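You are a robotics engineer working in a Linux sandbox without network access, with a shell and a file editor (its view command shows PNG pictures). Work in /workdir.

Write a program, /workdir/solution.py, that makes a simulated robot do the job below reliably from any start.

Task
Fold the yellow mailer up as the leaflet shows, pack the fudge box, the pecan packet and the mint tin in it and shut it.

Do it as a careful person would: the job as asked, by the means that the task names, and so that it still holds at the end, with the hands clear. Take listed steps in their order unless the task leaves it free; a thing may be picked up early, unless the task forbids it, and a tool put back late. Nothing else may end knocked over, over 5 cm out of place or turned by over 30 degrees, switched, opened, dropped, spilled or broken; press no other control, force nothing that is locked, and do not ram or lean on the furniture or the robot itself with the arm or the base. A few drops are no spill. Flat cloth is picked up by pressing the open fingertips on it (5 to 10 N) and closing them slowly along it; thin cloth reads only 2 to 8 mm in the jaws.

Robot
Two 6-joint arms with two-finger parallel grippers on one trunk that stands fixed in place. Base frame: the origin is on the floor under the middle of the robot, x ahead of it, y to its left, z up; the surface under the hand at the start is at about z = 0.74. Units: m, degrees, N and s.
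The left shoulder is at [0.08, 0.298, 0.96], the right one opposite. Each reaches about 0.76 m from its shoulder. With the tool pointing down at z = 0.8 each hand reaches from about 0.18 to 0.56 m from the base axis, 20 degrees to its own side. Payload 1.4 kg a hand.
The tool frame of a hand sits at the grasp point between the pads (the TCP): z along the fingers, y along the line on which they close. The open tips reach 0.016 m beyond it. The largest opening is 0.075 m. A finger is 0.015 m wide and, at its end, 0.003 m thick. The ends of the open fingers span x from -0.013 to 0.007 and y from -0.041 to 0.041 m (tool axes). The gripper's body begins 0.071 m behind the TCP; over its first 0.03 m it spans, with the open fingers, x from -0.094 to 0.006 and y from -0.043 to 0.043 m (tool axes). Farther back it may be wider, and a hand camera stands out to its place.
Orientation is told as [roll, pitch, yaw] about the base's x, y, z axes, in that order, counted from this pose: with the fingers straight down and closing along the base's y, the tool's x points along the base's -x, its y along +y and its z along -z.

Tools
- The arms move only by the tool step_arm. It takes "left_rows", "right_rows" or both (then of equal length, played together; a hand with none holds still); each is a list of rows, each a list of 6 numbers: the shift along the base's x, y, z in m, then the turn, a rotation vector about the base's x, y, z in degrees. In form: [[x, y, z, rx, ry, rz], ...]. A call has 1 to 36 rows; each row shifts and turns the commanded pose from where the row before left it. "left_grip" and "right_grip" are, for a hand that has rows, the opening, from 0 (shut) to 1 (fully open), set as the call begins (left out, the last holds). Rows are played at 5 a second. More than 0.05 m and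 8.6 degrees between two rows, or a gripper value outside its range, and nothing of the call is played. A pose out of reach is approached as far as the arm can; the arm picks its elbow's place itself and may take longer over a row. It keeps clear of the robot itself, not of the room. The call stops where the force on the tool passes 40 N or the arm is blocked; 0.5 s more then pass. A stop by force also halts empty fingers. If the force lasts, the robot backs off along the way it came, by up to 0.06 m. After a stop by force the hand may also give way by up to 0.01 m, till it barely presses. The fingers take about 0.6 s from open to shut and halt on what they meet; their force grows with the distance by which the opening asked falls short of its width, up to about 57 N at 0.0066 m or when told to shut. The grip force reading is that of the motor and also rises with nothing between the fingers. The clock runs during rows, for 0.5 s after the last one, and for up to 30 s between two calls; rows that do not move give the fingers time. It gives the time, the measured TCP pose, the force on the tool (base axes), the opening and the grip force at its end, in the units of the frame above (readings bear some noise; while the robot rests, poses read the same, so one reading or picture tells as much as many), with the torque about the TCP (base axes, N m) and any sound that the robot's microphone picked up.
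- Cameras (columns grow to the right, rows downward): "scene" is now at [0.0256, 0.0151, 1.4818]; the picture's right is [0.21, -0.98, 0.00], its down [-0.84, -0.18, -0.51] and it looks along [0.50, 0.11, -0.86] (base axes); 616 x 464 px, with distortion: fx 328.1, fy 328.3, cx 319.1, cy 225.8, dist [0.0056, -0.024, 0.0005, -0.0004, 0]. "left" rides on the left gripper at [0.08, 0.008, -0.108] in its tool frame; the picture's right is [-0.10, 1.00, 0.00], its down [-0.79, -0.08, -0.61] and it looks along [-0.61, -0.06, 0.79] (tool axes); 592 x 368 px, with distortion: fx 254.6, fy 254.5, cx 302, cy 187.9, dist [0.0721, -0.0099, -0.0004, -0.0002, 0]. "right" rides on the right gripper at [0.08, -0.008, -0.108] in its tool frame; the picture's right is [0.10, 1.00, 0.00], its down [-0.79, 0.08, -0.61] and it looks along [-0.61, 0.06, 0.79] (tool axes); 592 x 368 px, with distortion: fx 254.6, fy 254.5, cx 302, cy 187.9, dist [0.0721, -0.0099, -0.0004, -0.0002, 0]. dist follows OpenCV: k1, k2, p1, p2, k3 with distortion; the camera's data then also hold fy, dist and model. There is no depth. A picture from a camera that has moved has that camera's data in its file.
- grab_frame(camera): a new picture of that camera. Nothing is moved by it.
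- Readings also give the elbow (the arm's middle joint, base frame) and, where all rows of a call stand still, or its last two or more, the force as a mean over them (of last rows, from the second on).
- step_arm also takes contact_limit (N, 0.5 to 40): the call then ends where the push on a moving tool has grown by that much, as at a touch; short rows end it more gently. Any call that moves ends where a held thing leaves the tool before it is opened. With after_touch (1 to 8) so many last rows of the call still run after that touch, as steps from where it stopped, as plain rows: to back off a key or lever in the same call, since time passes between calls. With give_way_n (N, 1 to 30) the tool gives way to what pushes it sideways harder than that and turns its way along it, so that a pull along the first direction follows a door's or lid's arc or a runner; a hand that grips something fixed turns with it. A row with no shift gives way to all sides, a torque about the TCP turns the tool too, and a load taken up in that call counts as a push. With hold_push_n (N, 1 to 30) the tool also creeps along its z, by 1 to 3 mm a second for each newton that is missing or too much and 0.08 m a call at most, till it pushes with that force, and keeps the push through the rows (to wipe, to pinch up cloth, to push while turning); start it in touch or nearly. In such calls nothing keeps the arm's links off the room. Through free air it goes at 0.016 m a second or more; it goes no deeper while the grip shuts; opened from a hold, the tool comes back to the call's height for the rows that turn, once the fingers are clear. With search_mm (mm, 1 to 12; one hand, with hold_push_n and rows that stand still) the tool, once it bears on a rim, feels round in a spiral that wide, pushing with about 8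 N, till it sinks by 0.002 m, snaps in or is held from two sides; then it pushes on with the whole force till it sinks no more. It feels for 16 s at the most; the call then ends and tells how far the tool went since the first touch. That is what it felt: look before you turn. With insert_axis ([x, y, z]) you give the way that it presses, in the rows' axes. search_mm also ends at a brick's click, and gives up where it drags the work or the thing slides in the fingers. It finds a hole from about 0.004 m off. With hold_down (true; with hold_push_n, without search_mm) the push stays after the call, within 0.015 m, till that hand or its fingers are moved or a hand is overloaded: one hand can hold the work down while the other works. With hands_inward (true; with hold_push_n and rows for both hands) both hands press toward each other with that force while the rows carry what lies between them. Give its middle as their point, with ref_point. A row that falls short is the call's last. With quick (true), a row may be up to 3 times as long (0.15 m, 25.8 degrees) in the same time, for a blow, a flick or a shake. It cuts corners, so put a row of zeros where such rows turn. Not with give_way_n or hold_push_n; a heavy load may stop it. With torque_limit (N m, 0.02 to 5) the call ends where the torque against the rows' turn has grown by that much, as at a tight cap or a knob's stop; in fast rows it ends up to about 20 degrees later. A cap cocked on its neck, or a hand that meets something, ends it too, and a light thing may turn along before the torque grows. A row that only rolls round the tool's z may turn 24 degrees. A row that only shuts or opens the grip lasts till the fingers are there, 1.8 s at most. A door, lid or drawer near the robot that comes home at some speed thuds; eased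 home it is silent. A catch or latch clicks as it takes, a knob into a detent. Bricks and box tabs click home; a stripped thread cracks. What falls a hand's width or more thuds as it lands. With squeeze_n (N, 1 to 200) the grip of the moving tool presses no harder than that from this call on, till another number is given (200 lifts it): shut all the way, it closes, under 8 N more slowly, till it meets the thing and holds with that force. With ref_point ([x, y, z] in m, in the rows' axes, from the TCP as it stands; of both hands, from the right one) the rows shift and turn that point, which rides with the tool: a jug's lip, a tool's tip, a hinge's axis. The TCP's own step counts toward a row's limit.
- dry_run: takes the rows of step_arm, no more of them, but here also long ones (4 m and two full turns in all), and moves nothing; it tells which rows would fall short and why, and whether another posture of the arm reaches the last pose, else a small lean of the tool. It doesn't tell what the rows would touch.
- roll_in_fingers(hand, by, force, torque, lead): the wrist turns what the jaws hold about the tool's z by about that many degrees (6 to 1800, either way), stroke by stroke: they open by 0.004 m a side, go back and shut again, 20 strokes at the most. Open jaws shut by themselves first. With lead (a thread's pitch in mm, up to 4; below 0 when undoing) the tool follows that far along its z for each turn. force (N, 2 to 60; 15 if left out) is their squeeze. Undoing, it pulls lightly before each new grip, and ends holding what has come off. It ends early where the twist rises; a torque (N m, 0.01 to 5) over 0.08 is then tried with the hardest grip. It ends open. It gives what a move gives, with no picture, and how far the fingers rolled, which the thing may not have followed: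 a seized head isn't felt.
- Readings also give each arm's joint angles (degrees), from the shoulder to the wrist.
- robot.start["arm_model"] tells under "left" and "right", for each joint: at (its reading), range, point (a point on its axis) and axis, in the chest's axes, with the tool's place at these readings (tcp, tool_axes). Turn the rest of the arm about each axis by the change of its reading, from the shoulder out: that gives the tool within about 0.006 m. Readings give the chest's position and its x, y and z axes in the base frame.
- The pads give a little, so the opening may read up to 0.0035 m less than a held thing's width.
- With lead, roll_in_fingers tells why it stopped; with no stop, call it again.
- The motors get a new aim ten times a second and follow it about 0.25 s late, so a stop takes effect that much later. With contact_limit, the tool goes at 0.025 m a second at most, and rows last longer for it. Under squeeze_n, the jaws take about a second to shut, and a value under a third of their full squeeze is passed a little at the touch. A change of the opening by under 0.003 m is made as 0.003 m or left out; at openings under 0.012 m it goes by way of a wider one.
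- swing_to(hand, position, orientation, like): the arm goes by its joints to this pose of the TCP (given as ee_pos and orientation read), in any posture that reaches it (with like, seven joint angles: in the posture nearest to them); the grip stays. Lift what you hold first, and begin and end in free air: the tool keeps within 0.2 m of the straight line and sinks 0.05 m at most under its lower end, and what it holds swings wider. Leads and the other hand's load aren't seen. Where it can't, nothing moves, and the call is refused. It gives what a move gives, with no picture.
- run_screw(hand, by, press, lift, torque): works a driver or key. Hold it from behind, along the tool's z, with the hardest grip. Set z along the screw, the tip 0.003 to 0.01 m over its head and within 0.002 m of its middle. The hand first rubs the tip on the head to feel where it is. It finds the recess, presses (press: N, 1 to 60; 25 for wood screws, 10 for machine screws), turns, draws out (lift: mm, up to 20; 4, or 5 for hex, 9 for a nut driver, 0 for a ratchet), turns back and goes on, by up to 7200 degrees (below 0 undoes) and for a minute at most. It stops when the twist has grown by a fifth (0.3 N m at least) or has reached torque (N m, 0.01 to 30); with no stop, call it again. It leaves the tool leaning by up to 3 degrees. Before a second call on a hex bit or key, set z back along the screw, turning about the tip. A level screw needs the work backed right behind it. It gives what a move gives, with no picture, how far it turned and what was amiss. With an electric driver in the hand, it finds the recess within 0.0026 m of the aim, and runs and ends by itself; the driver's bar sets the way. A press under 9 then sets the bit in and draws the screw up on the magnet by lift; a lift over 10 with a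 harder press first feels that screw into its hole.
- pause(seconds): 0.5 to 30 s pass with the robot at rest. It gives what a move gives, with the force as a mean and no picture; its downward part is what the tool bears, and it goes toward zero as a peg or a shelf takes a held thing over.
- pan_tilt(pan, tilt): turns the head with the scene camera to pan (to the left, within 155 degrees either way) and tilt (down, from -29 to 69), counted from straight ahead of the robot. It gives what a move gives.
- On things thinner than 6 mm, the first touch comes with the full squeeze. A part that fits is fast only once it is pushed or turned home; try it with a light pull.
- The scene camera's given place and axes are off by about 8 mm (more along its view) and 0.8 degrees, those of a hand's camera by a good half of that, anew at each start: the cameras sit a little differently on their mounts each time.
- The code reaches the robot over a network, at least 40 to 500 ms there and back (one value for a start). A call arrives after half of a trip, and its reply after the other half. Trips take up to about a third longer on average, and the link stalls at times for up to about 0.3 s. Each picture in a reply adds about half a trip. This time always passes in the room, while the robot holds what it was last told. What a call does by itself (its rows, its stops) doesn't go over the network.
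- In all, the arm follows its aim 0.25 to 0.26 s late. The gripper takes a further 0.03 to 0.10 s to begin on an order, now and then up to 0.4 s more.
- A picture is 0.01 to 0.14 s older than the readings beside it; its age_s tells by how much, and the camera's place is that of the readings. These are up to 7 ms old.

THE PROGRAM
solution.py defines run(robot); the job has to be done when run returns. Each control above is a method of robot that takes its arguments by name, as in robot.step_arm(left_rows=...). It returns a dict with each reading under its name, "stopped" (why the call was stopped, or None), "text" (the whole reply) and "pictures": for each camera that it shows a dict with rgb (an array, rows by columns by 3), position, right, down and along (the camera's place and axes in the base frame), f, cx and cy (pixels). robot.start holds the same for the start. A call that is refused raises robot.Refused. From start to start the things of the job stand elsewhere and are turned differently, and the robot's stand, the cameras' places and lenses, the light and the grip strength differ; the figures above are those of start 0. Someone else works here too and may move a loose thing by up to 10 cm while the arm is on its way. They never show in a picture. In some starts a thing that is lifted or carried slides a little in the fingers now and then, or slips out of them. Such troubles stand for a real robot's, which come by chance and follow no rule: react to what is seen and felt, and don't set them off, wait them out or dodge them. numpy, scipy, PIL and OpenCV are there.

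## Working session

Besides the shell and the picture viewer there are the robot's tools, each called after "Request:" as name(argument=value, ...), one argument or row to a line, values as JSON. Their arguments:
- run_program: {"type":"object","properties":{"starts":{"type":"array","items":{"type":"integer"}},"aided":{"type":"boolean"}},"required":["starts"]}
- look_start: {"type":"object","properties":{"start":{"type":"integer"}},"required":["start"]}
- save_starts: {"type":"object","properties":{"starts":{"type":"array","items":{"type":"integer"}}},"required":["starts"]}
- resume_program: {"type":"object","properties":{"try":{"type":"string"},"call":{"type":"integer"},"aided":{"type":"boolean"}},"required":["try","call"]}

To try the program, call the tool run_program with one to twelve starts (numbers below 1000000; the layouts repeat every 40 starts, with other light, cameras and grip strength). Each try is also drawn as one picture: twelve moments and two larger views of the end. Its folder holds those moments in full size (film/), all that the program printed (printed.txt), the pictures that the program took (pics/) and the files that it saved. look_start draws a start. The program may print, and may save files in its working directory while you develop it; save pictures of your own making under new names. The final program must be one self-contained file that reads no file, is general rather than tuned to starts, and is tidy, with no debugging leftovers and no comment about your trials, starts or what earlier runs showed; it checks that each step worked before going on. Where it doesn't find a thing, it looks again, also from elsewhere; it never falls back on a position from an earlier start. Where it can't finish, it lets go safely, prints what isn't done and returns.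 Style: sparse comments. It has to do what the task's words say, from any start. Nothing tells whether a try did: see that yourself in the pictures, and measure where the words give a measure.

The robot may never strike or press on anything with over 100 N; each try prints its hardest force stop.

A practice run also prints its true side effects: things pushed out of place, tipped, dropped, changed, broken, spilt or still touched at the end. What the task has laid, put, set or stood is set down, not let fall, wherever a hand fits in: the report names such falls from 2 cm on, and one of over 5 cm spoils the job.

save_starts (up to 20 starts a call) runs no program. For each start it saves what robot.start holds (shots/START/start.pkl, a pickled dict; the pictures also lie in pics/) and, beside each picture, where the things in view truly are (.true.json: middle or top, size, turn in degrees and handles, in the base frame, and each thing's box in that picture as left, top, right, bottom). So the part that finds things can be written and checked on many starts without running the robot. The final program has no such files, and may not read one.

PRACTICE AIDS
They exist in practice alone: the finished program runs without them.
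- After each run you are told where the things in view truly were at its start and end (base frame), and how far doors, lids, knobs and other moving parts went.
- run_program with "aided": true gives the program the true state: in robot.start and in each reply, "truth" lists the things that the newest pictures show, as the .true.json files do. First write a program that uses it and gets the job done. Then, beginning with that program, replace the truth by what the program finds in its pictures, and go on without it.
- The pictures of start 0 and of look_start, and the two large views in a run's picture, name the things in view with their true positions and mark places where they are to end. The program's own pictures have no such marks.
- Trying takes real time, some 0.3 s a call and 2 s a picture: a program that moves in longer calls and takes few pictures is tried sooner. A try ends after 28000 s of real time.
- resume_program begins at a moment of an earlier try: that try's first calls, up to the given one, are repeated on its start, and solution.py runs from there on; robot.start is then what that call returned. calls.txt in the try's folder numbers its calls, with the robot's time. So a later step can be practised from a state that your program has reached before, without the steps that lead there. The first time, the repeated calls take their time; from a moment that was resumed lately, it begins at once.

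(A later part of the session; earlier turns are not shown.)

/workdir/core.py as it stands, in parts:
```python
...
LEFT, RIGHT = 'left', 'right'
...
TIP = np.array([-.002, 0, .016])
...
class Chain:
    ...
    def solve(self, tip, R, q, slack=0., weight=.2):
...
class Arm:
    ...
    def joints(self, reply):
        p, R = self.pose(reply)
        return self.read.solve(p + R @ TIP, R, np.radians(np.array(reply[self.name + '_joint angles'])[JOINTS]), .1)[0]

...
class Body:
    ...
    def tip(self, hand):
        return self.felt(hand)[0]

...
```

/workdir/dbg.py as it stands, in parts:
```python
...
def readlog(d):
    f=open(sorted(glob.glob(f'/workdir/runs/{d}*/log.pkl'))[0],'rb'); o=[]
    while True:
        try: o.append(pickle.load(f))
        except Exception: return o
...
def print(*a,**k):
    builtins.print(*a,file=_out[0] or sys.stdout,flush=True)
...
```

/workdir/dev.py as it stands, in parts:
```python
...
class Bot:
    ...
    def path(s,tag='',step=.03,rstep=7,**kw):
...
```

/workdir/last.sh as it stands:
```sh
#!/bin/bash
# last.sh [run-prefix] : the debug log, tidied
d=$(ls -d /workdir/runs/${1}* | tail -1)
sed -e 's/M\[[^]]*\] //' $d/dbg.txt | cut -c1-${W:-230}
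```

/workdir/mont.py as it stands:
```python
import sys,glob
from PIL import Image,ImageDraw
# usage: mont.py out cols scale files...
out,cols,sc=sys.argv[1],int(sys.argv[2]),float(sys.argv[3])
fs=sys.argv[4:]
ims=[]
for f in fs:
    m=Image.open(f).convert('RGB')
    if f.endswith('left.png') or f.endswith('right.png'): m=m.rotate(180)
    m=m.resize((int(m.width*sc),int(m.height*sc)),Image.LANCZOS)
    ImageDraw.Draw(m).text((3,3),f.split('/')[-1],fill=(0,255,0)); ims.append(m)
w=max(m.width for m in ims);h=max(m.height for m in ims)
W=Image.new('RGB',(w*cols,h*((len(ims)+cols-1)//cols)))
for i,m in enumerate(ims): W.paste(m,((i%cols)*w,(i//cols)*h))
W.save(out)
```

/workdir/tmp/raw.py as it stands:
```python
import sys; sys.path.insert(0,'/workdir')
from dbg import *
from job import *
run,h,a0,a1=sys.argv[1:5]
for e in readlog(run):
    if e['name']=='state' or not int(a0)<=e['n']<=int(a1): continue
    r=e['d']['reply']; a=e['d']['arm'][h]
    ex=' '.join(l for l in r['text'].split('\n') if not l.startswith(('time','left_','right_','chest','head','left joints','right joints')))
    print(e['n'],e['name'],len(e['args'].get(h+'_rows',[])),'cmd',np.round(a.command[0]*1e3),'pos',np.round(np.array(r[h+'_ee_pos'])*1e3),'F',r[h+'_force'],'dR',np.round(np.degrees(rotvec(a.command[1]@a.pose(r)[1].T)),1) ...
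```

Request:
run_program(
  starts=[0,3,4,7],
  aided=true,
)

```text
start 0: the program ran to its end; ended at 867 s after 448 calls; force stops 0; side effects: none; picture: runs/093_start0/film.png
truly, at the start (base frame, m): yellow mailer middle [0.4, 0.108, 0.741], turned -89.0 degrees; fudge box middle [0.301, 0.407, 0.749], turned -158.0 degrees; yellow mailer inside top [0.404, 0.108, 0.743], turned -89.0 degrees; pecan packet middle [0.553, 0.327, 0.748], turned -106.0 degrees; mint tin middle [0.438, -0.321, 0.748], turned 178.0 degrees; yellow mailer right front ear middle [0.317, -0.007, 0.741], turned to -0.0 degrees (shut 90.0, open 0.0); yellow mailer left front ear middle [0.313, 0.22, 0.741], turned to -0.0 degrees (shut 90.0, open 0.0); yellow mailer right outer wall middle [0.402, -0.018, 0.741], turned to -0.0 degrees (shut 90.0, open 0.0); yellow mailer front wall middle [0.314, 0.106, 0.741], turned to 0.0 degrees (shut 90.0, open 0.0); yellow mailer right wall top middle [0.403, -0.054, 0.741], turned to 0.0 degrees (shut 90.0, open 0.0); yellow mailer left wall top middle [0.398, 0.27, 0.741], turned to 0.0 degrees (shut 90.0, open 0.0); yellow mailer right inner wall middle [0.403, -0.089, 0.741], turned to 0.0 degrees (shut 90.0, open 0.0); yellow mailer left inner wall middle [0.397, 0.305, 0.741], turned to 0.0 degrees (shut 90.0, open 0.0); yellow mailer left outer wall middle [0.398, 0.234, 0.741], turned to -0.0 degrees (shut 90.0, open 0.0); yellow mailer left back ear middle [0.483, 0.223, 0.741], turned to 0.0 degrees (shut 90.0, open 0.0); yellow mailer right back ear middle [0.487, -0.004, 0.741], turned to 0.0 degrees (shut 90.0, open 0.0)
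truly, at the end (base frame, m): yellow mailer middle [0.444, -0.005, 0.741], turned -89.0 degrees; fudge box middle [0.443, -0.004, 0.752], turned -179.0 degrees; yellow mailer inside top [0.448, -0.005, 0.743], turned -89.0 degrees; pecan packet middle [0.44, -0.004, 0.769], turned 1.0 degrees; mint tin middle [0.445, -0.002, 0.786], turned -177.0 degrees
truly, parts that move: yellow mailer right front ear turns from 90 (shut) to 0 (open) degrees: -0 at the start, -9.9 to 147.3 on the way, 89.5 at the end; yellow mailer left front ear turns from 90 (shut) to 0 (open) degrees: -0 at the start, -5.8 to 149.2 on the way, 89.5 at the end; yellow mailer right outer wall turns from 90 (shut) to 0 (open) degrees: -0 at the start, -2.8 to 90.4 on the way, 89.7 at the end; yellow mailer front wall turns from 90 (shut) to 0 (open) degrees: 0 at the start, 0 to 140.7 on the way, 90.7 at the end; yellow mailer right wall top turns from 90 (shut) to 0 (open) degrees: 0 at the start, -3.5 to 99.3 on the way, 79.9 at the end; yellow mailer left wall top turns from 90 (shut) to 0 (open) degrees: 0 at the start, -3.7 to 99.1 on the way, 81.3 at the end; yellow mailer right inner wall turns from 90 (shut) to 0 (open) degrees: 0 at the start, 0 to 111.6 on the way, 99.4 at the end; yellow mailer left inner wall turns from 90 (shut) to 0 (open) degrees: 0 at the start, 0 to 111.5 on the way, 98 at the end
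DIGEST
[448] 867s END 02:10:23 02:27:31 | M[0.444, -0.005, 0.741] y-89 t0

start 3: the program ran to its end; ended at 1044 s after 497 calls; force stops 2, the hardest at 40 N; side effects: none; picture: runs/093_start3/film.png
truly, at the start (base frame, m): yellow mailer middle [0.41, -0.002, 0.741], turned -82.0 degrees; fudge box middle [0.449, 0.353, 0.749], turned -135.0 degrees; yellow mailer inside top [0.414, -0.002, 0.743], turned -82.0 degrees; pecan packet middle [0.5, 0.255, 0.748], turned 175.0 degrees; mint tin middle [0.437, -0.379, 0.748], turned 167.0 degrees; yellow mailer left inner wall middle [0.381, 0.193, 0.741], turned to 0.0 degrees (shut 90.0, open 0.0); yellow mailer right front ear middle [0.342, -0.127, 0.741], turned to -0.0 degrees (shut 90.0, open 0.0); yellow mailer left wall top middle [0.386, 0.158, 0.741], turned to 0.0 degrees (shut 90.0, open 0.0); yellow mailer left outer wall middle [0.391, 0.122, 0.741], turned to -0.0 degrees (shut 90.0, open 0.0); yellow mailer front wall middle [0.324, -0.015, 0.741], turned to 0.0 degrees (shut 90.0, open 0.0); yellow mailer left front ear middle [0.309, 0.098, 0.741], turned to -0.0 degrees (shut 90.0, open 0.0); yellow mailer right outer wall middle [0.428, -0.127, 0.741], turned to -0.0 degrees (shut 90.0, open 0.0); yellow mailer right wall top middle [0.433, -0.162, 0.741], turned to 0.0 degrees (shut 90.0, open 0.0); yellow mailer left back ear middle [0.477, 0.123, 0.741], turned to 0.0 degrees (shut 90.0, open 0.0); yellow mailer right inner wall middle [0.439, -0.197, 0.741], turned to 0.0 degrees (shut 90.0, open 0.0); yellow mailer right back ear middle [0.511, -0.102, 0.741], turned to 0.0 degrees (shut 90.0, open 0.0)
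truly, at the end (base frame, m): yellow mailer middle [0.437, 0.011, 0.741], turned -85.0 degrees; fudge box middle [0.432, 0.01, 0.752], turned -175.0 degrees; pecan packet middle [0.432, 0.008, 0.769], turned -174.0 degrees; mint tin middle [0.429, 0.013, 0.786], turned -173.0 degrees; yellow mailer back wall middle [0.49, 0.016, 0.774], turned to 91.2 degrees (shut 90.0, open 0.0); yellow mailer lid middle [0.443, 0.012, 0.831], turned to 61.3 degrees (shut 90.0, open 0.0); yellow mailer left inner wall middle [0.429, 0.097, 0.775], turned to 96.0 degrees (shut 90.0, open 0.0); yellow mailer left outer wall middle [0.428, 0.104, 0.774], turned to 89.6 degrees (shut 90.0, open 0.0); yellow mailer right inner wall middle [0.445, -0.075, 0.776], turned to 98.0 degrees (shut 90.0, open 0.0); yellow mailer left lid wing middle [0.424, 0.093, 0.809], turned to 88.5 degrees (shut 90.0, open 0.0); yellow mailer left wall top middle [0.428, 0.101, 0.807], turned to 83.3 degrees (shut 90.0, open 0.0); yellow mailer right outer wall middle [0.445, -0.082, 0.774], turned to 89.6 degrees (shut 90.0, open 0.0); yellow mailer right lid wing middle [0.439, -0.072, 0.809], turned to 88.5 degrees (shut 90.0, open 0.0); yellow mailer right wall top middle [0.445, -0.079, 0.807], turned to 81.3 degrees (shut 90.0, open 0.0); yellow mailer front wall middle [0.383, 0.006, 0.774], turned to 89.5 degrees (shut 90.0, open 0.0); yellow mailer left front ear middle [0.398, 0.098, 0.773], turned to 89.5 degrees (shut 90.0, open 0.0)
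truly, parts that move: yellow mailer left inner wall turns from 90 (shut) to 0 (open) degrees: 0 at the start, -0.9 to 111.6 on the way, 96 at the end; yellow mailer right front ear turns from 90 (shut) to 0 (open) degrees: -0 at the start, -5 to 150.1 on the way, 89.5 at the end; yellow mailer left wall top turns from 90 (shut) to 0 (open) degrees: 0 at the start, -4.5 to 98.9 on the way, 83.3 at the end; yellow mailer left outer wall turns from 90 (shut) to 0 (open) degrees: -0 at the start, -0.7 to 90.4 on the way, 89.6 at the end; yellow mailer front wall turns from 90 (shut) to 0 (open) degrees: 0 at the start, -0.4 to 140.2 on the way, 89.5 at the end; yellow mailer left front ear turns from 90 (shut) to 0 (open) degrees: -0 at the start, -17.9 to 148.6 on the way, 89.5 at the end; yellow mailer right outer wall turns from 90 (shut) to 0 (open) degrees: -0 at the start, -1.3 to 90.4 on the way, 89.6 at the end; yellow mailer right wall top turns from 90 (shut) to 0 (open) degrees: 0 at the start, -3.1 to 99 on the way, 81.3 at the end
DIGEST
[122] 253s TROUBLE raise_wall the left front ear is not in the fingers take>pinch>check_hold | M[0.429, 0.104, 0.742] y64 t0 lfe=12 
[278] 591s TROUBLE fold_ears stopped in row 4 (right hand): the force on the tool passed its limit at 40 N (the readings are from after the stop); the commanded pose is n
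[497] 1044s TROUBLE shut stopped in row 7 (left hand): the force on the tool passed its limit at 40 N (the readings are from after the stop); the commanded pose is now th
[497] FAILED Trouble('stopped in row 7 (left hand): the force on the tool passed its limit at 40 N (the readings are from after the stop); the commanded pose is now the m
[497] 1044s END 02:10:22 02:30:33 | M[0.437, 0.011, 0.741] y-85 t0 F=90 B=91 lfe=90 lo=89.6 lt=83.3 li=96.0 ro=89.6 rt=81.3 ri=98.0 L=61 lw=88 rw=88

start 4: the program ran to its end; ended at 705 s after 306 calls; force stops 0; side effects: care box right front ear is still touched; care box right side is still touched; care box right roll is still touched; care box right inner is still touched; picture: runs/093_start4/film.png
truly, at the start (base frame, m): yellow mailer middle [0.398, 0.005, 0.741], turned -167.0 degrees; fudge box middle [0.494, 0.411, 0.749], turned 131.0 degrees; yellow mailer inside top [0.399, 0.001, 0.743], turned -167.0 degrees; pecan packet middle [0.478, 0.261, 0.748], turned -143.0 degrees; mint tin middle [0.238, -0.207, 0.748], turned -129.0 degrees; yellow mailer front wall middle [0.379, 0.089, 0.741], turned to 0.0 degrees (shut 90.0, open 0.0); yellow mailer right front ear middle [0.268, 0.063, 0.741], turned to -0.0 degrees (shut 90.0, open 0.0); yellow mailer right outer wall middle [0.275, -0.022, 0.741], turned to -0.0 degrees (shut 90.0, open 0.0); yellow mailer right wall top middle [0.24, -0.03, 0.741], turned to 0.0 degrees (shut 90.0, open 0.0); yellow mailer right inner wall middle [0.206, -0.038, 0.741], turned to 0.0 degrees (shut 90.0, open 0.0); yellow mailer left front ear middle [0.49, 0.113, 0.741], turned to -0.0 degrees (shut 90.0, open 0.0); yellow mailer right back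 ear middle [0.306, -0.103, 0.741], turned to 0.0 degrees (shut 90.0, open 0.0); yellow mailer back wall middle [0.417, -0.079, 0.741], turned to -0.0 degrees (shut 90.0, open 0.0); yellow mailer right lid wing middle [0.332, -0.185, 0.741], turned to 0.0 degrees (shut 90.0, open 0.0); yellow mailer left outer wall middle [0.521, 0.033, 0.741], turned to -0.0 degrees (shut 90.0, open 0.0); yellow mailer lid middle [0.435, -0.162, 0.741], turned to -0.0 degrees (shut 90.0, open 0.0)
truly, at the end (base frame, m): yellow mailer middle [0.406, 0.006, 0.741], turned -89.0 degrees; fudge box middle [0.494, 0.411, 0.749], turned 131.0 degrees; yellow mailer inside top [0.41, 0.006, 0.743], turned -89.0 degrees; pecan packet middle [0.4, 0.392, 0.748], turned 164.0 degrees; mint tin middle [0.319, -0.379, 0.748], turned -136.0 degrees; yellow mailer left front ear middle [0.374, 0.096, 0.774], turned to 89.5 degrees (shut 90.0, open 0.0); yellow mailer left outer wall middle [0.406, 0.099, 0.774], turned to 89.7 degrees (shut 90.0, open 0.0); yellow mailer left inner wall middle [0.406, 0.092, 0.776], turned to 101.3 degrees (shut 90.0, open 0.0); yellow mailer right wall top middle [0.407, -0.087, 0.81], turned to 1.2 degrees (shut 90.0, open 0.0); yellow mailer right front ear middle [0.376, -0.085, 0.774], turned to 89.8 degrees (shut 90.0, open 0.0); yellow mailer left wall top middle [0.406, 0.096, 0.807], turned to 77.9 degrees (shut 90.0, open 0.0); yellow mailer right outer wall middle [0.407, -0.087, 0.774], turned to 90.4 degrees (shut 90.0, open 0.0); yellow mailer right inner wall middle [0.407, -0.084, 0.845], turned to 3.0 degrees (shut 90.0, open 0.0); yellow mailer front wall middle [0.351, 0.005, 0.774], turned to 87.7 degrees (shut 90.0, open 0.0); yellow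 mailer right lid wing middle [0.465, -0.1, 0.859], turned to 0.8 degrees (shut 90.0, open 0.0); yellow mailer back wall middle [0.461, 0.006, 0.774], turned to 88.4 degrees (shut 90.0, open 0.0)
truly, parts that move: yellow mailer front wall turns from 90 (shut) to 0 (open) degrees: 0 at the start, 0 to 140.7 on the way, 87.7 at the end; yellow mailer right front ear turns from 90 (shut) to 0 (open) degrees: -0 at the start, -7.5 to 156.1 on the way, 89.8 at the end; yellow mailer right outer wall turns from 90 (shut) to 0 (open) degrees: -0 at the start, -2.1 to 90.4 on the way, 90.4 at the end; yellow mailer right wall top turns from 90 (shut) to 0 (open) degrees: 0 at the start, -4.2 to 4.9 on the way, 1.2 at the end; yellow mailer right inner wall turns from 90 (shut) to 0 (open) degrees: 0 at the start, -0.7 to 47.4 on the way, 3 at the end; yellow mailer left front ear turns from 90 (shut) to 0 (open) degrees: -0 at the start, -5.7 to 149.3 on the way, 89.5 at the end; yellow mailer right back ear turns from 90 (shut) to 0 (open) degrees: 0 at the start, -10.7 to 145.2 on the way, 91.4 at the end; yellow mailer back wall turns from 90 (shut) to 0 (open) degrees: -0 at the start, -0.3 to 139.9 on the way, 88.4 at the end
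DIGEST
[306] 705s TROUBLE fold_sides a move fell short lock>move>play | M[0.406, 0.006, 0.741] y-89 t0 F=88 B=88 lfe=90 rfe=90 lbe=90 rbe=91 lo=89.7 lt=77.9 li=101.3 ro=90.4 rt=
[306] FAILED Trouble('a move fell short')
[306] 705s END 02:10:22 02:24:42 | M[0.406, 0.006, 0.741] y-89 t0 F=88 B=88 lfe=90 rfe=90 lbe=90 rbe=91 lo=89.7 lt=77.9 li=101.3 ro=90.4 rt=1 ri=3

start 7: the program ran to its end; ended at 922 s after 450 calls; force stops 1, the hardest at 40 N; side effects: none; picture: runs/093_start7/film.png
truly, at the start (base frame, m): yellow mailer middle [0.437, -0.131, 0.741], turned -41.0 degrees; fudge box middle [0.366, 0.267, 0.749], turned -90.0 degrees; yellow mailer inside top [0.439, -0.128, 0.743], turned -41.0 degrees; pecan packet middle [0.549, 0.304, 0.748], turned -45.0 degrees; mint tin middle [0.49, -0.364, 0.748], turned -134.0 degrees; yellow mailer left inner wall middle [0.288, -0.001, 0.741], turned to -0.0 degrees (shut 90.0, open 0.0); yellow mailer left wall top middle [0.315, -0.024, 0.741], turned to -0.0 degrees (shut 90.0, open 0.0); yellow mailer left back ear middle [0.407, 0.008, 0.741], turned to 0.0 degrees (shut 90.0, open 0.0); yellow mailer left front ear middle [0.295, -0.12, 0.741], turned to -0.0 degrees (shut 90.0, open 0.0); yellow mailer left outer wall middle [0.342, -0.048, 0.741], turned to -0.0 degrees (shut 90.0, open 0.0); yellow mailer left lid wing middle [0.47, 0.068, 0.741], turned to 0.0 degrees (shut 90.0, open 0.0); yellow mailer front wall middle [0.38, -0.196, 0.741], turned to 0.0 degrees (shut 90.0, open 0.0); yellow mailer right front ear middle [0.466, -0.27, 0.741], turned to -0.0 degrees (shut 90.0, open 0.0); yellow mailer back wall middle [0.494, -0.065, 0.741], turned to -0.0 degrees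 (shut 90.0, open 0.0); yellow mailer lid middle [0.55, -0.002, 0.741], turned to -0.0 degrees (shut 90.0, open 0.0); yellow mailer right outer wall middle [0.531, -0.214, 0.741], turned to -0.0 degrees (shut 90.0, open 0.0)
truly, at the end (base frame, m): yellow mailer middle [0.453, -0.007, 0.741], turned -90.0 degrees; fudge box middle [0.449, -0.01, 0.752], turned -2.0 degrees; yellow mailer inside top [0.457, -0.007, 0.743], turned -90.0 degrees; pecan packet middle [0.452, -0.009, 0.769], turned -2.0 degrees
truly, parts that move: yellow mailer left inner wall turns from 90 (shut) to 0 (open) degrees: -0 at the start, -0.8 to 108.6 on the way, 88.5 at the end; yellow mailer left wall top turns from 90 (shut) to 0 (open) degrees: -0 at the start, -3.9 to 98.8 on the way, 90.9 at the end; yellow mailer left back ear turns from 90 (shut) to 0 (open) degrees: 0 at the start, -5.1 to 144.3 on the way, 89.5 at the end; yellow mailer left front ear turns from 90 (shut) to 0 (open) degrees: -0 at the start, -15.1 to 147.8 on the way, 89.5 at the end; yellow mailer left outer wall turns from 90 (shut) to 0 (open) degrees: -0 at the start, -1.9 to 90.4 on the way, 89.6 at the end; yellow mailer left lid wing turns from 90 (shut) to 0 (open) degrees: 0 at the start, -19.5 to 100.6 on the way, 89.1 at the end; yellow mailer front wall turns from 90 (shut) to 0 (open) degrees: 0 at the start, -0.9 to 140.9 on the way, 89.3 at the end; yellow mailer right front ear turns from 90 (shut) to 0 (open) degrees: -0 at the start, -5.8 to 142.2 on the way, 89.5 at the end
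DIGEST
[450] 922s END 02:10:23 02:28:33 | M[0.453, -0.007, 0.741] y-90 t0
```

```bash
cd /workdir && for s in 0 7; do echo == $s; W=175 ./last.sh 093_start$s | sed -n '/STEP fold_wings/,$p' | sed -E 's/ (F|B|lfe|rfe|lbe|rbe|lo|ro|lt|rt|li|ri)=[-0-9.]+//g'; done; python3 mont.py tmp/m.png 2 1 $(ls runs/093_start0/pics/*right.png | tail -1) $(ls runs/093_start7/pics/*right.png | tail -1)
```

```text
== 0
[400] 754s STEP fold_wings
[401] see q0.89 err(-1.3,-1.4,-0.4) moved 0/0  | y-91 t0 
[403] see q0.89 err(-1.4,-1.2,-0.4) moved 0/0  | y-91 t0 
[407] pinched l[-120 55 131] e[0 1 2] F[-1 0 4] w2.0/57 r[120 55 135] e[0 1 -1] F[2 -1 2] w2.0/57  | y-91 t0 rw=1 
[408] folded l[-104 24 132] e[-1 1 2] F[0 2 1] w2.0/57 r[105 24 134] e[-1 2 0] F[1 2 3] w2.0/57  | y-91 t0 L
[409] folded l[-69 11 130] e[-1 6 8] F[-1 1 -1] w20.3/1 r[80 17 135] e[0 1 -1] F[3 -2 2] w2.0/57  | y-90 t0 L=-1 lw
[410] folded l[-67 -31 79] e[-3 10 15] F[-1 1 1] w20.3/1 r[78 -18 92] e[2 1 0] F[1 -1 2] w2.0/56  | y-89 t0 
[415] on l[-21 14 125] e[1 -7 -1] F[0 3 1] w0.0/42 r[81 -19 92] e[0 1 0] F[-1 1 3] w2.0/57  | y-90 t0 L=40 lw=88 rw=94 
[418] down l[-19 -12 76] e[-1 -8 -3] F[-2 1 10] w0.0/42  | y-89 t0 L=88 lw=89 rw=89 
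[421] see q0.97 err(-1.3,-0.4,0.0) moved 3/2  | y-89 t0 
[421] wings  | y-89 t0 
[421] 803s STEP shut
[424] planted l[21 86 7] e[3 2 -4] F[-1 1 14] w0.0/42  | y-89 t0 L=62 lw=88 rw=88 
[427] bent l[21 86 7] e[3 2 -4] F[-2 0 14] w0.0/42 r[10 -77 48] e[-5 -1 1] F[1 -4 5] w0.0/44  | y-90 t0 L=87 lw=89 rw=89 T=41 
[430] before r[-5 -129 84] e[-2 4 4] F[0 -1 1] w0.0/43  | y-90 t0 L=67 lw=89 rw=89 T=18 
[431] edge l[20 80 6] e[4 3 -3] F[-1 1 14] w0.0/42 r[-6 -108 79] e[-1 6 5] F[3 -6 1] w0.0/44  | y-90 t0 L=66 lw=89 rw
[432] edge l[20 80 6] e[4 3 -3] F[-1 0 15] w0.0/42 r[-5 -104 60] e[-2 14 8] F[1 -8 2] w0.0/44  | y-90 t0 L=66 
[433] edge l[20 80 6] e[4 3 -3] F[1 3 15] w0.0/42 r[-4 -91 45] e[-3 15 12] F[1 -7 0] w0.0/44  | y-90 t0 L=65 rw=89 T=68
[434] edge l[20 81 7] e[4 2 -4] F[0 1 16] w0.0/42 r[-4 -82 46] e[-3 14 10] F[0 -6 -1] w0.0/43  | y-90 t0 L=61 lw=88 rw=88 T=80 
[436] face l[20 81 7] e[4 3 -4] F[-1 1 15] w0.0/42 r[-2 -66 93] e[-5 7 8] F[2 -3 2] w0.0/44  | y-90 t0 L=67 lw=89 rw=89 T=50 
[437] face l[20 81 6] e[4 2 -3] F[-1 1 15] w0.0/42 r[-2 -58 86] e[-5 17 11] F[1 -8 2] w0.0/43  | y-90 t0 L=68 lw=89 rw=89 T=76 
[438] face l[20 81 6] e[4 2 -3] F[-1 0 15] w0.0/42 r[-2 -59 74] e[-5 15 11] F[0 -4 2] w0.0/44  | y-90 t0 L=73 lw=89 rw=89 T=78 
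[439] face l[20 81 6] e[4 2 -3] F[-1 1 15] w0.0/42 r[-2 -61 58] e[-5 12 12] F[-1 -5 2] w0.0/44  | y-90 t0 L=82 lw=89 rw=89 T=73
[440] back r[-8 -28 129] e[1 0 1] F[0 -2 1] w0.0/44  | y-90 t0 L=72 lw=89 rw=89 T=42 
[441] shut l[19 81 6] e[5 2 -3] F[-1 2 14] w0.0/42 r[-7 -45 71] e[0 11 -1] F[5 -6 21] w0.0/43  | y-90 t0 L=87 lw=89 rw=89 T=24 
[445] see q0.96 err(-2.4,-0.8,0.3) moved 3/0  | y-89 t0 
[448] 867s END 02:10:23 02:27:31
== 7
[402] 803s STEP fold_wings
[403] see q0.90 err(1.7,0.5,0.0) moved 0/-0  | y-91 t0 
[405] see q0.90 err(1.7,0.4,0.0) moved 0/0  | y-91 t0 lw=-6 rw=-1 
[409] pinched l[-120 55 133] e[0 1 0] F[-1 1 3] w2.2/52 r[120 56 131] e[0 0 3] F[1 1 3] w2.2/52  | y-91 t0 L=-1 
[410] folded l[-106 24 134] e[2 1 0] F[0 3 3] w1.9/52 r[103 25 133] e[1 1 1] F[1 2 1] w2.2/52  | y-91 t0 L=-
[411] folded l[-70 15 133] e[0 3 4] F[-2 2 0] w20.4/0 r[78 17 132] e[2 1 2] F[4 -2 2] w2.2/52  | y-91 t0 L=-1 lw=10
[412] folded l[-69 -30 76] e[-1 10 18] F[-1 1 0] w20.0/0 r[77 -19 92] e[3 1 0] F[1 0 3] w2.2/51  | y-89 t0 l
[417] on l[-23 12 123] e[3 -5 1] F[0 3 2] w0.0/38 r[82 -20 91] e[-2 2 1] F[0 0 2] w2.2/52  | y-91 t0 L=40 lw=88 rw=92 
[420] down l[-23 -13 73] e[3 -6 -1] F[-2 1 9] w0.0/39  | y-91 t0 L=88 lw=89 rw=89 
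[423] see q0.95 err(0.9,0.1,0.2) moved 0/0  | y-91 t0 
[423] wings  | y-91 t0 
[423] 854s STEP shut
[426] planted l[19 89 3] e[5 1 0] F[1 2 17] w0.0/38  | y-91 t0 L=61 lw=88 rw=88 
[429] bent l[19 89 3] e[5 1 0] F[-1 2 17] w0.0/38 r[13 -79 47] e[-8 1 2] F[2 -5 7] w0.0/39  | y-91 t0 L=86 lw=89 rw=89 T=50 
[432] before r[-4 -128 84] e[-3 3 4] F[2 -1 1] w0.0/39  | y-91 t0 L=64 lw=88 rw=88 T=23 
[433] edge l[19 83 2] e[5 3 1] F[-1 2 18] w0.0/39 r[-4 -112 77] e[-3 10 7] F[2 -6 2] w0.0/39  | y-91 t0 L=63 r
[434] edge l[19 83 2] e[5 3 1] F[0 2 20] w0.0/39 r[-3 -99 60] e[-4 9 8] F[1 -6 1] w0.0/38  | y-91 t0 L=58 rw=88 T=64 
[435] edge l[19 83 2] e[5 3 1] F[1 3 18] w0.0/38 r[-4 -73 57] e[-3 -3 0] F[2 -4 2] w0.0/39  | y-91 t0 L=50 lw=88 rw=88 T=95 
[436] edge l[18 83 2] e[6 3 1] F[0 4 18] w0.0/40 r[-4 -61 62] e[-3 -7 -6] F[3 -10 7] w0.0/38  | y-91 t0 L=44 lw=88 rw=88 T=105 
[438] face l[19 83 2] e[5 3 1] F[-2 2 18] w0.0/38 r[-7 -64 95] e[0 6 5] F[-1 -3 1] w0.0/39  | y-91 t0 L=55 lw=88 rw=88 T=87 
[439] face l[19 83 2] e[5 3 1] F[0 2 17] w0.0/39 r[-7 -47 95] e[0 5 2] F[2 -7 1] w0.0/39  | y-90 t0 L=55 lw=88 rw=88 T=112 
[440] face l[18 83 2] e[6 3 1] F[-1 3 18] w0.0/38 r[-7 -53 85] e[0 8 0] F[3 -8 7] w0.0/38  | y-90 t0 L=60 lw=88 rw=88 T=107 
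[441] face l[19 83 2] e[5 3 1] F[-1 2 19] w0.0/39 r[-7 -63 62] e[0 14 8] F[1 -7 4] w0.0/38  | y-90 t0 L=74 lw=89 rw=89 T=102 
[442] back r[-7 -29 130] e[0 1 0] F[1 -2 0] w0.0/39  | y-90 t0 L=74 lw=89 rw=89 T=102 
[443] shut l[18 83 2] e[6 3 1] F[-1 2 18] w0.0/39 r[-3 -43 67] e[-4 9 3] F[5 -5 21] w0.0/38  | y-90 t0 L=92 lw=89 rw=89 T=88 
[447] see q0.97 err(0.8,-0.1,-0.3) moved 4/0  | y-90 t0 
[450] 922s END 02:10:23 02:28:33
```

View /workdir/tmp/m.png

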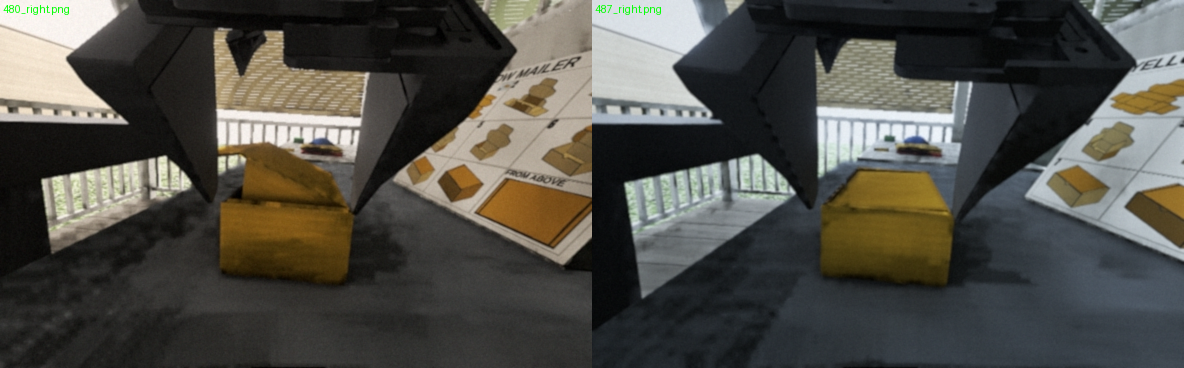

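```bash
cd /workdir && f() { W=170 ./last.sh 093_start$1 | sed -E 's/ (lfe|rfe|lbe|rbe|lw|rw)=[-0-9.]+//g'; }; for s in 0 3 7; do echo == $s; f $s | grep -E 'squeezed|dragged|seated|click|holds'; done; echo == 4; f 4 | sed -n '/STEP fold_sides/,/TROUBLE/p' | grep -v -E 'eased|gripped'
```

```text
== 0
[276] squeezed l[-89 -8 24] e[3 -4 -5] F[-5 -1 4] w10.1/28  | y-90 t0 F=88 B=89 lo=90.4 lt=71.7 li=108.4 ro=90.4 ri=3 
[279] dragged l[-90 -21 19] e[2 7 8] F[0 2 13] w9.7/11  | y-90 t0 F=88 B=89 lo=90.4 lt=78.7 li=101.5 ro=90.4 ri=3 
  <285> heard: click, click
[285] dragged l[-91 -24 17] e[3 9 10] F[1 4 15] w9.4/10  | y-90 t0 F=88 B=89 lo=90.4 lt=79.5 li=100.8 ro=90.4 ri=3 
[292] seated l[-92 -29 70] e[2 7 0] F[0 -3 24] w5.1/0  | y-90 t0 F=88 B=89 lo=89.7 lt=81.0 li=99.0 ro=90.4 ri=3 
[299] holds l[-90 -24 44] e[0 3 4] F[0 0 10] w9.4/18  | y-90 t0 F=88 B=89 lo=89.7 lt=81.1 li=99.2 ro=90.4 ri=3 
[311] squeezed r[90 -8 24] e[-4 -4 -5] F[4 -1 4] w9.7/27  | y-90 t1 F=88 B=89 lo=90.4 lt=81.3 li=99.1 ro=90.4 rt=69.0 ri=111.0 
[314] dragged r[93 -18 23] e[-5 3 4] F[2 1 18] w9.0/27  | y-90 t0 F=88 B=89 lo=89.7 lt=81.3 li=99.0 ro=90.3 rt=68.5 ri=111.5 
  <320> heard: click, click
[320] dragged r[94 -25 17] e[-6 11 10] F[0 3 18] w9.4/13  | y-90 t0 F=88 B=89 lo=89.7 lt=81.3 li=99.0 ro=90.4 rt=79.8 ri=100.5 
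[327] seated r[92 -27 71] e[-2 5 -1] F[0 -2 22] w4.7/0  | y-90 t0 F=89 B=89 lo=89.7 lt=81.4 li=99.0 ro=90.3 rt=79.8 ri=99.5 
== 3
[344] squeezed l[-93 -8 23] e[7 -4 -4] F[-5 -1 4] w10.8/27  | y-86 t0 F=88 B=91 lo=90.4 lt=70.9 li=109.1 ro=90.4 rt=1 ri=3 
[347] dragged l[-95 -15 23] e[7 0 4] F[-2 2 17] w9.4/25  | y-86 t0 F=88 B=91 lo=90.4 lt=70.4 li=109.6 ro=90.4 ri=3 
[353] dragged l[-96 -24 19] e[8 10 8] F[-1 2 21] w9.6/13  | y-86 t0 F=88 B=91 lo=90.4 lt=76.0 li=104.2 ro=90.4 ri=3 
[359] dragged l[-97 -25 19] e[9 10 8] F[-1 1 19] w9.4/22  | y-85 t0 F=88 B=90 lo=90.4 lt=77.2 li=103.0 ro=90.4 ri=3 
[365] dragged l[-97 -25 19] e[9 11 8] F[-3 2 20] w9.6/15  | y-85 t0 F=88 B=90 lo=90.4 lt=79.8 li=100.5 ro=90.4 ri=3 
[372] seated l[-94 -27 72] e[4 5 -2] F[0 -2 23] w5.0/0  | y-85 t0 F=88 B=90 lo=90.4 lt=85.2 li=95.2 ro=90.4 ri=3 
[379] holds l[-94 -25 44] e[4 4 4] F[0 0 11] w9.1/33  | y-85 t0 F=88 B=90 lo=90.0 lt=84.3 li=96.1 ro=90.4 ri=3 
[391] squeezed r[89 -8 27] e[-3 -4 -8] F[3 0 5] w9.6/29  | y-85 t0 F=88 B=90 lo=90.2 lt=84.3 li=96.0 ro=90.4 rt=69.2 ri=110.8 
[394] dragged r[89 -21 21] e[-1 6 6] F[0 2 12] w9.1/14  | y-85 t0 F=88 B=90 lo=89.8 lt=84.4 li=96.0 ro=90.3 rt=69.6 ri=110.4 
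[400] dragged r[91 -28 18] e[-3 13 9] F[0 2 17] w9.4/14  | y-85 t0 F=88 B=90 lo=89.7 lt=84.4 li=96.0 ro=90.3 rt=74.3 ri=105.9 
[406] dragged r[91 -27 18] e[-3 13 9] F[-1 3 17] w9.4/15  | y-85 t0 F=88 B=90 lo=89.7 lt=84.4 li=96.0 ro=90.4 rt=78.8 ri=101.5 
[413] seated r[90 -29 69] e[0 7 1] F[1 -3 21] w4.8/1  | y-85 t0 F=89 B=90 lo=89.6 lt=84.4 li=96.0 ro=90.0 rt=81.4 ri=98.3 
== 7
[291] squeezed l[-93 -8 24] e[7 -4 -5] F[-6 0 4] w10.7/30  | y-91 t0 F=88 B=91 lo=90.4 lt=71.5 li=108.6 ro=90.4 ri=3 
[294] dragged l[-94 -21 20] e[6 6 7] F[-1 3 16] w9.6/18  | y-91 t0 F=88 B=91 lo=90.4 lt=77.8 li=102.5 ro=90.4 ri=3 
[300] dragged l[-96 -26 17] e[8 12 10] F[-2 2 18] w9.2/20  | y-90 t0 F=88 B=91 lo=90.4 lt=79.2 li=101.2 ro=90.4 ri=3 
[306] dragged l[-96 -25 18] e[8 10 9] F[-1 1 18] w9.6/14  | y-90 t0 F=88 B=91 lo=90.4 lt=80.2 li=100.1 ro=90.4 ri=3 
[313] seated l[-90 -28 69] e[0 6 1] F[0 -2 22] w5.2/0  | y-90 t0 F=88 B=91 lo=90.3 lt=92.8 li=87.6 ro=90.4 ri=3 
[320] holds l[-94 -25 45] e[4 3 3] F[0 0 12] w8.9/33  | y-90 t0 F=88 B=91 lo=90.3 lt=91.6 li=88.9 ro=90.4 ri=3 
[332] squeezed r[87 -6 25] e[-1 -6 -6] F[4 -1 4] w9.6/28  | y-90 t0 F=88 B=91 lo=90.4 lt=92.1 li=88.3 ro=90.4 rt=72.3 ri=107.9 
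[335] dragged r[88 -20 20] e[0 6 7] F[0 2 16] w9.2/16  | y-90 t0 F=88 B=91 lo=90.1 lt=92.2 li=88.2 ro=90.4 rt=79.5 ri=100.8 
[342] seated r[90 -28 70] e[0 6 0] F[0 -2 22] w4.4/0  | y-90 t0 F=89 B=91 lo=90.2 lt=92.2 li=88.3 ro=90.3 rt=94.0 ri=86.4 
== 4
[260] 599s STEP fold_sides
[261] see q0.96 err(0.6,-0.1,0.4) moved 1/-0 B~58 | y-89 t0 F=76 B=59 lo=42 lt=1 li=22 ro=43 rt=1 ri=22 
[264] stood r[96 -21 52] e[-4 -1 -1] F[2 -2 2] w44.4/0  | y-89 t0 F=76 B=59 lo=42 lt=1 li=22 ro=71.4 rt=2 ri=23 
[265] front l[-61 -58 45] e[5 -3 3] F[-2 0 5] w2.5/58 r[98 -20 52] e[-6 -2 -1] F[3 -1 2] w44.4/1  | y-89 t0 F=88 B=59 lo=39 lt=1 li=22 ro=70.7 rt=2 r
[266] pinched r[94 -19 56] e[-2 -3 -5] F[4 -4 7] w5.1/57  | y-89 t0 F=88 B=59 lo=39 lt=1 li=22 ro=90.4 rt=1 ri=4 
[271] see q0.96 err(-0.0,0.2,-0.1) moved 1/-1 B~57 | y-89 t0 F=88 B=59 lo=39 lt=1 li=22 ro=90.4 rt=2 ri=4 
[275] pinched l[-100 50 48] e[3 0 0] F[-1 1 3] w2.5/14  | y-89 t0 F=88 B=59 lo=39 lt=1 li=22 ro=90.4 rt=2 ri=4 
[276] upright l[-93 25 41] e[2 -1 -2] F[0 2 5] w2.5/15  | y-89 t0 F=88 B=89 lo=39 lt=1 li=22 ro=90.4 rt=2 ri=4 
[282] see q0.96 err(0.3,0.1,0.2) moved 1/0 B~88 | y-89 t0 F=88 B=89 lt=1 li=22 ro=90.4 rt=2 ri=3 
[285] stood l[-92 -20 92] e[2 -2 0] F[-1 0 1] w0.0/45  | y-89 t0 F=88 B=89 lo=90.1 lt=4 li=26 ro=90.4 rt=2 ri=3 
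[287] down l[-78 -18 54] e[-2 -4 -4] F[-2 -2 1] w44.2/0  | y-89 t0 F=88 B=89 lo=90.0 lt=76.0 li=46 ro=90.4 rt=2 ri=3 
[288] low l[-81 -8 24] e[-5 -4 -5] F[3 0 1] w44.2/0  | y-89 t0 F=88 B=89 lo=90.3 lt=99.0 li=49 ro=90.4 rt=2 ri=3 
[289] squeezed l[-93 -8 23] e[7 -4 -4] F[-5 0 4] w11.1/26  | y-90 t0 F=88 B=89 lo=90.4 lt=68.6 li=111.4 ro=90.4 rt=2 ri=3 
[292] dragged l[-94 -15 20] e[6 1 7] F[0 3 14] w9.5/19  | y-89 t0 F=88 B=89 lo=90.4 lt=71.8 li=108.3 ro=90.4 rt=1 ri=3 
[298] dragged l[-95 -26 17] e[7 12 10] F[-2 1 18] w9.5/22  | y-89 t0 F=88 B=89 lo=90.4 lt=77.1 li=103.2 ro=90.4 rt=1 ri=3 
[304] dragged l[-95 -26 17] e[7 12 10] F[-2 1 19] w9.5/26  | y-89 t0 F=88 B=88 lo=90.4 lt=77.9 li=102.4 ro=90.4 rt=1 ri=3 
  <306> left hand out of reach, approached as far as the arm can: row 1 (row 1: the arm can't take that pose from this posture; short by 0.0 m and 3.0 degrees)
[306] 705s TROUBLE fold_sides a move fell short lock>move>play
```

```bash
cd /workdir && f() { W=190 ./last.sh 093_start$1 ; }; f 3 | grep -B7 -A1 TROUBLE | cut -c1-190 | head -40; echo == 7; f 7 | grep -B3 -A3 '40 N'
```

```text
[111] rolled l[-107 -86 23] e[7 4 -7] F[-1 -1 14] w44.6/8  | y57 t0 lfe=40 rbe=51 
[114] spanned l[-137 -84 87] e[0 0 6] F[0 0 0] w64.8/0  | y57 t0 lfe=15 rbe=51 
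[116] see q0.98 err(0.0,-1.0,-0.5) moved 2/-1 rbe~51 | y57 t0 rbe=51 
[118] see q0.98 err(-0.2,-1.1,-0.5) moved 0/-0 rbe~51 | y57 t0 lfe=15 
[120] low r[-132 -90 20] e[0 2 -1] F[-2 2 1] w44.9/0  | y57 t0 lfe=15 
[121] scooped r[-107 -90 21] e[0 1 -2] F[-1 2 1] w44.9/0  | y58 t0 lfe=16 rbe=51 
[122] pinched r[-109 -88 23] e[2 -1 2] F[-1 1 -1] w0.0/41  | y64 t0 lfe=12 
[122] 253s TROUBLE raise_wall the left front ear is not in the fingers take>pinch>check_hold
[127] see q0.98 err(0.7,-1.4,-0.2) moved 41/7 rbe~50 lfe~4 | y64 t0 rbe=51 
--
[264] caught r[198 -30 4] e[-5 3 -4] F[1 -1 11] w66.5/7  | y-87 t0 F=76 B=59 lfe=77 rfe=-1 lbe=74 rbe=13 lo=42 lt=1 li=22 ri=1 
[265] rolled r[187 -30 28] e[-3 3 -3] F[1 -1 14] w62.9/5  | y-87 t0 F=76 B=59 lfe=77 rfe=-1 lbe=74 rbe=13 lo=42 lt=1 li=22 rt=4 ri=41 
[268] caught r[200 -31 4] e[-6 4 -4] F[3 0 12] w62.4/9  | y-87 t0 F=76 B=59 lfe=77 lbe=74 rbe=13 lo=42 lt=1 li=22 rt=-3 ri=10 
[269] rolled r[187 -30 28] e[-5 3 -5] F[3 -2 13] w62.2/6  | y-87 t0 F=76 B=59 lfe=77 lbe=74 rbe=13 lo=42 lt=1 li=22 rt=2 ri=51 
[272] spanned r[212 -27 100] e[2 -4 1] F[0 0 0] w74.9/0  | y-87 t0 F=76 B=59 lfe=77 lbe=74 rbe=13 lo=42 lt=1 li=22 ri=21 
[273] see q0.96 err(0.2,-1.6,-0.6) moved 1/-0 rbe~17 B~57 | y-87 t0 F=76 B=59 lfe=77 lbe=74 rbe=13 lo=42 lt=1 li=22 ri=21 
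[276] behind r[141 80 7] e[-17 -1 -3] F[3 1 1] w0.0/11  | y-87 t0 F=76 B=59 lfe=77 lbe=74 rbe=13 lo=42 lt=1 li=22 ri=21 rw=-9 
[278] 591s TROUBLE fold_ears stopped in row 4 (right hand): the force on the tool passed its limit at 40 N (the readings are from after the stop); the commanded pose is now the measured one 
[286] see q0.96 err(0.6,-1.5,0.4) moved 2/-1 rbe~16 B~57 | y-89 t0 F=71 lfe=66 lo=42 lt=1 li=22 ri=21 
--
[482] folded l[-69 14 132] e[0 3 5] F[-2 2 1] w20.2/1 r[78 18 134] e[2 0 0] F[4 -1 1] w2.2/57  | y-86 t0 F=89 lfe=90 lo=89.6 lt=83.4 li=96.0 ro=89.6 rt=81.3 ri=98.0 L=-2 lw=99 rw=94 
[483] folded l[-68 -31 76] e[-2 10 18] F[-1 0 0] w20.2/0 r[77 -17 92] e[3 0 0] F[2 0 3] w2.2/57  | y-85 t0 F=89 lfe=90 rfe=90 lo=89.6 lt=83.4 li=96.0 ro=89.6 rt=81.3 ri=98.0 lw=98 rw=96 
[488] on l[-22 12 124] e[2 -5 0] F[0 4 2] w0.0/42 r[81 -18 92] e[-1 1 0] F[1 0 3] w2.2/57  | y-87 t0 F=90 B=91 rfe=90 lt=83.3 ro=89.6 rt=81.3 ri=98.0 L=40 lw=88 rw=93 
[491] down l[-20 -15 76] e[0 -4 -3] F[-3 1 12] w0.0/42  | y-86 t0 F=90 B=91 lfe=90 lo=89.6 lt=83.3 li=96.0 rt=81.3 L=88 lw=89 rw=89 
[494] see q0.94 err(0.5,0.6,-0.6) moved 7/1  | y-86 t0 
[494] wings  | y-86 t0 
[494] 1035s STEP shut
[497] 1044s TROUBLE shut stopped in row 7 (left hand): the force on the tool passed its limit at 40 N (the readings are from after the stop); the commanded pose is now the measured one brace
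Traceback (most recent call last):
== 7
```

```bash
cd /workdir && python3 tmp/raw.py 093_start3 left 495 497 10; python3 tmp/raw.py 093_start3 left 497 497 10 >/dev/null; cat > tmp/a.py <<'E'
import sys; sys.path.insert(0,'/workdir')
from dbg import *
from job import *
class B(Dbg,Job): pass
def at(run,n):
    L=readlog(run); b=B.__new__(B); b.__dict__.update([e for e in L if e['n']==n][0]['d']); return b
b=at('093_start3',497); print(b.R.T@(b.tip(LEFT)-b.t), b.reply['left_joint angles'], b.reply['left_force'])
a=b.arm[LEFT]; print(np.degrees(a.real.low),np.degrees(a.real.high))
for run,ns,h in (('093_start4',(288,292,298,304,305),LEFT),('093_start0',(279,285),LEFT),('093_start0',(314,320),RIGHT)):
    for n in ns:
        b=at(run,n); a=b.arm[h]; p,R=a.command
        print(run,n,'plan',np.degrees(a.q).round(),'meas',np.degrees(a.joints(b.reply)).round(),'cmd',np.degrees(a.read.solve(p+R@TIP,R,a.q,.2)[0]).round())
E
python3 tmp/a.py; ls runs/093_start3/film | tail -2; ls runs/093_start3/pics | tail -4
```

```text
495 step_arm 21 cmd [537.  28. 843.] pos [540.  27. 860.] F [0.3, 0.1, 0.3] dR [ 0.4  2.  -0.7] stops so f 
496 swing_to 0 cmd [537.  28. 843.] pos [537.  29. 850.] F [-0.9, 0.8, -0.5] dR [-0.3  0.6 -0.7] stops so f 
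497 step_arm 13 cmd [495.  30. 693.] pos [531.  17. 773.] F [-2.1, 0.5, -0.1] dR [7.2 6.4 0.3] stops so f stopped in row 7 (left hand): the force on the tool passed its limit at 40 N (the readings are from after the stop); the commanded pose is now the measured one
[0.0076 0.087  0.0272] [27.9, 72.2, 0.0, 37.5, 58.2, 67.5, -56.1] [-2.1, 0.5, -0.1]
[-148.  -88.    2.  -88.    2. -118.] [173. 118. 175.  88. 178. 118.]
093_start4 288 plan [ 40.  32. 116.  12. 113.  37.] meas [ 40.  31. 116.  10. 113.  37.] cmd [ 40.  31. 117.  11. 113.  37.]
093_start4 292 plan [ 39.  29. 118.  11. 111.  37.] meas [ 39.  29. 120.   9. 111.  37.] cmd [ 39.  33. 123.  17. 106.  37.]
093_start4 298 plan [ 39.  29. 118.  11. 111.  37.] meas [ 39.  29. 120.  11. 109.  37.] cmd [ 39.  34. 123.  18. 105.  37.]
093_start4 304 plan [ 39.  29. 118.  11. 111.  37.] meas [ 39.  29. 120.  11. 110.  37.] cmd [ 39.  34. 123.  18. 105.  37.]
093_start4 305 plan [ 39.  29. 118.  11. 111.  37.] meas [ 39.  29. 120.  10. 110.  37.] cmd [ 39.  29. 120.  12. 109.  36.]
093_start0 279 plan [ 39.  29. 119.  12. 110.  33.] meas [ 39.  30. 120.  11. 109.  33.] cmd [ 39.  34. 123.  18. 105.  33.]
093_start0 285 plan [ 39.  29. 119.  12. 110.  33.] meas [ 38.  30. 120.  11. 108.  33.] cmd [ 39.  35. 124.  19. 104.  33.]
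093_start0 314 plan [ 38.  33. 112.  18. 110.  32.] meas [ 38.  33. 114.  17. 109.  32.] cmd [ 38.  38. 117.  24. 104.  32.]
093_start0 320 plan [ 38.  33. 112.  18. 110.  32.] meas [ 38.  33. 114.  18. 108.  32.] cmd [ 38.  39. 117.  25. 104.  32.]
10_988s.png
11_1044s.png
510_scene.json
510_scene.png
528_scene.json
528_scene.png
```

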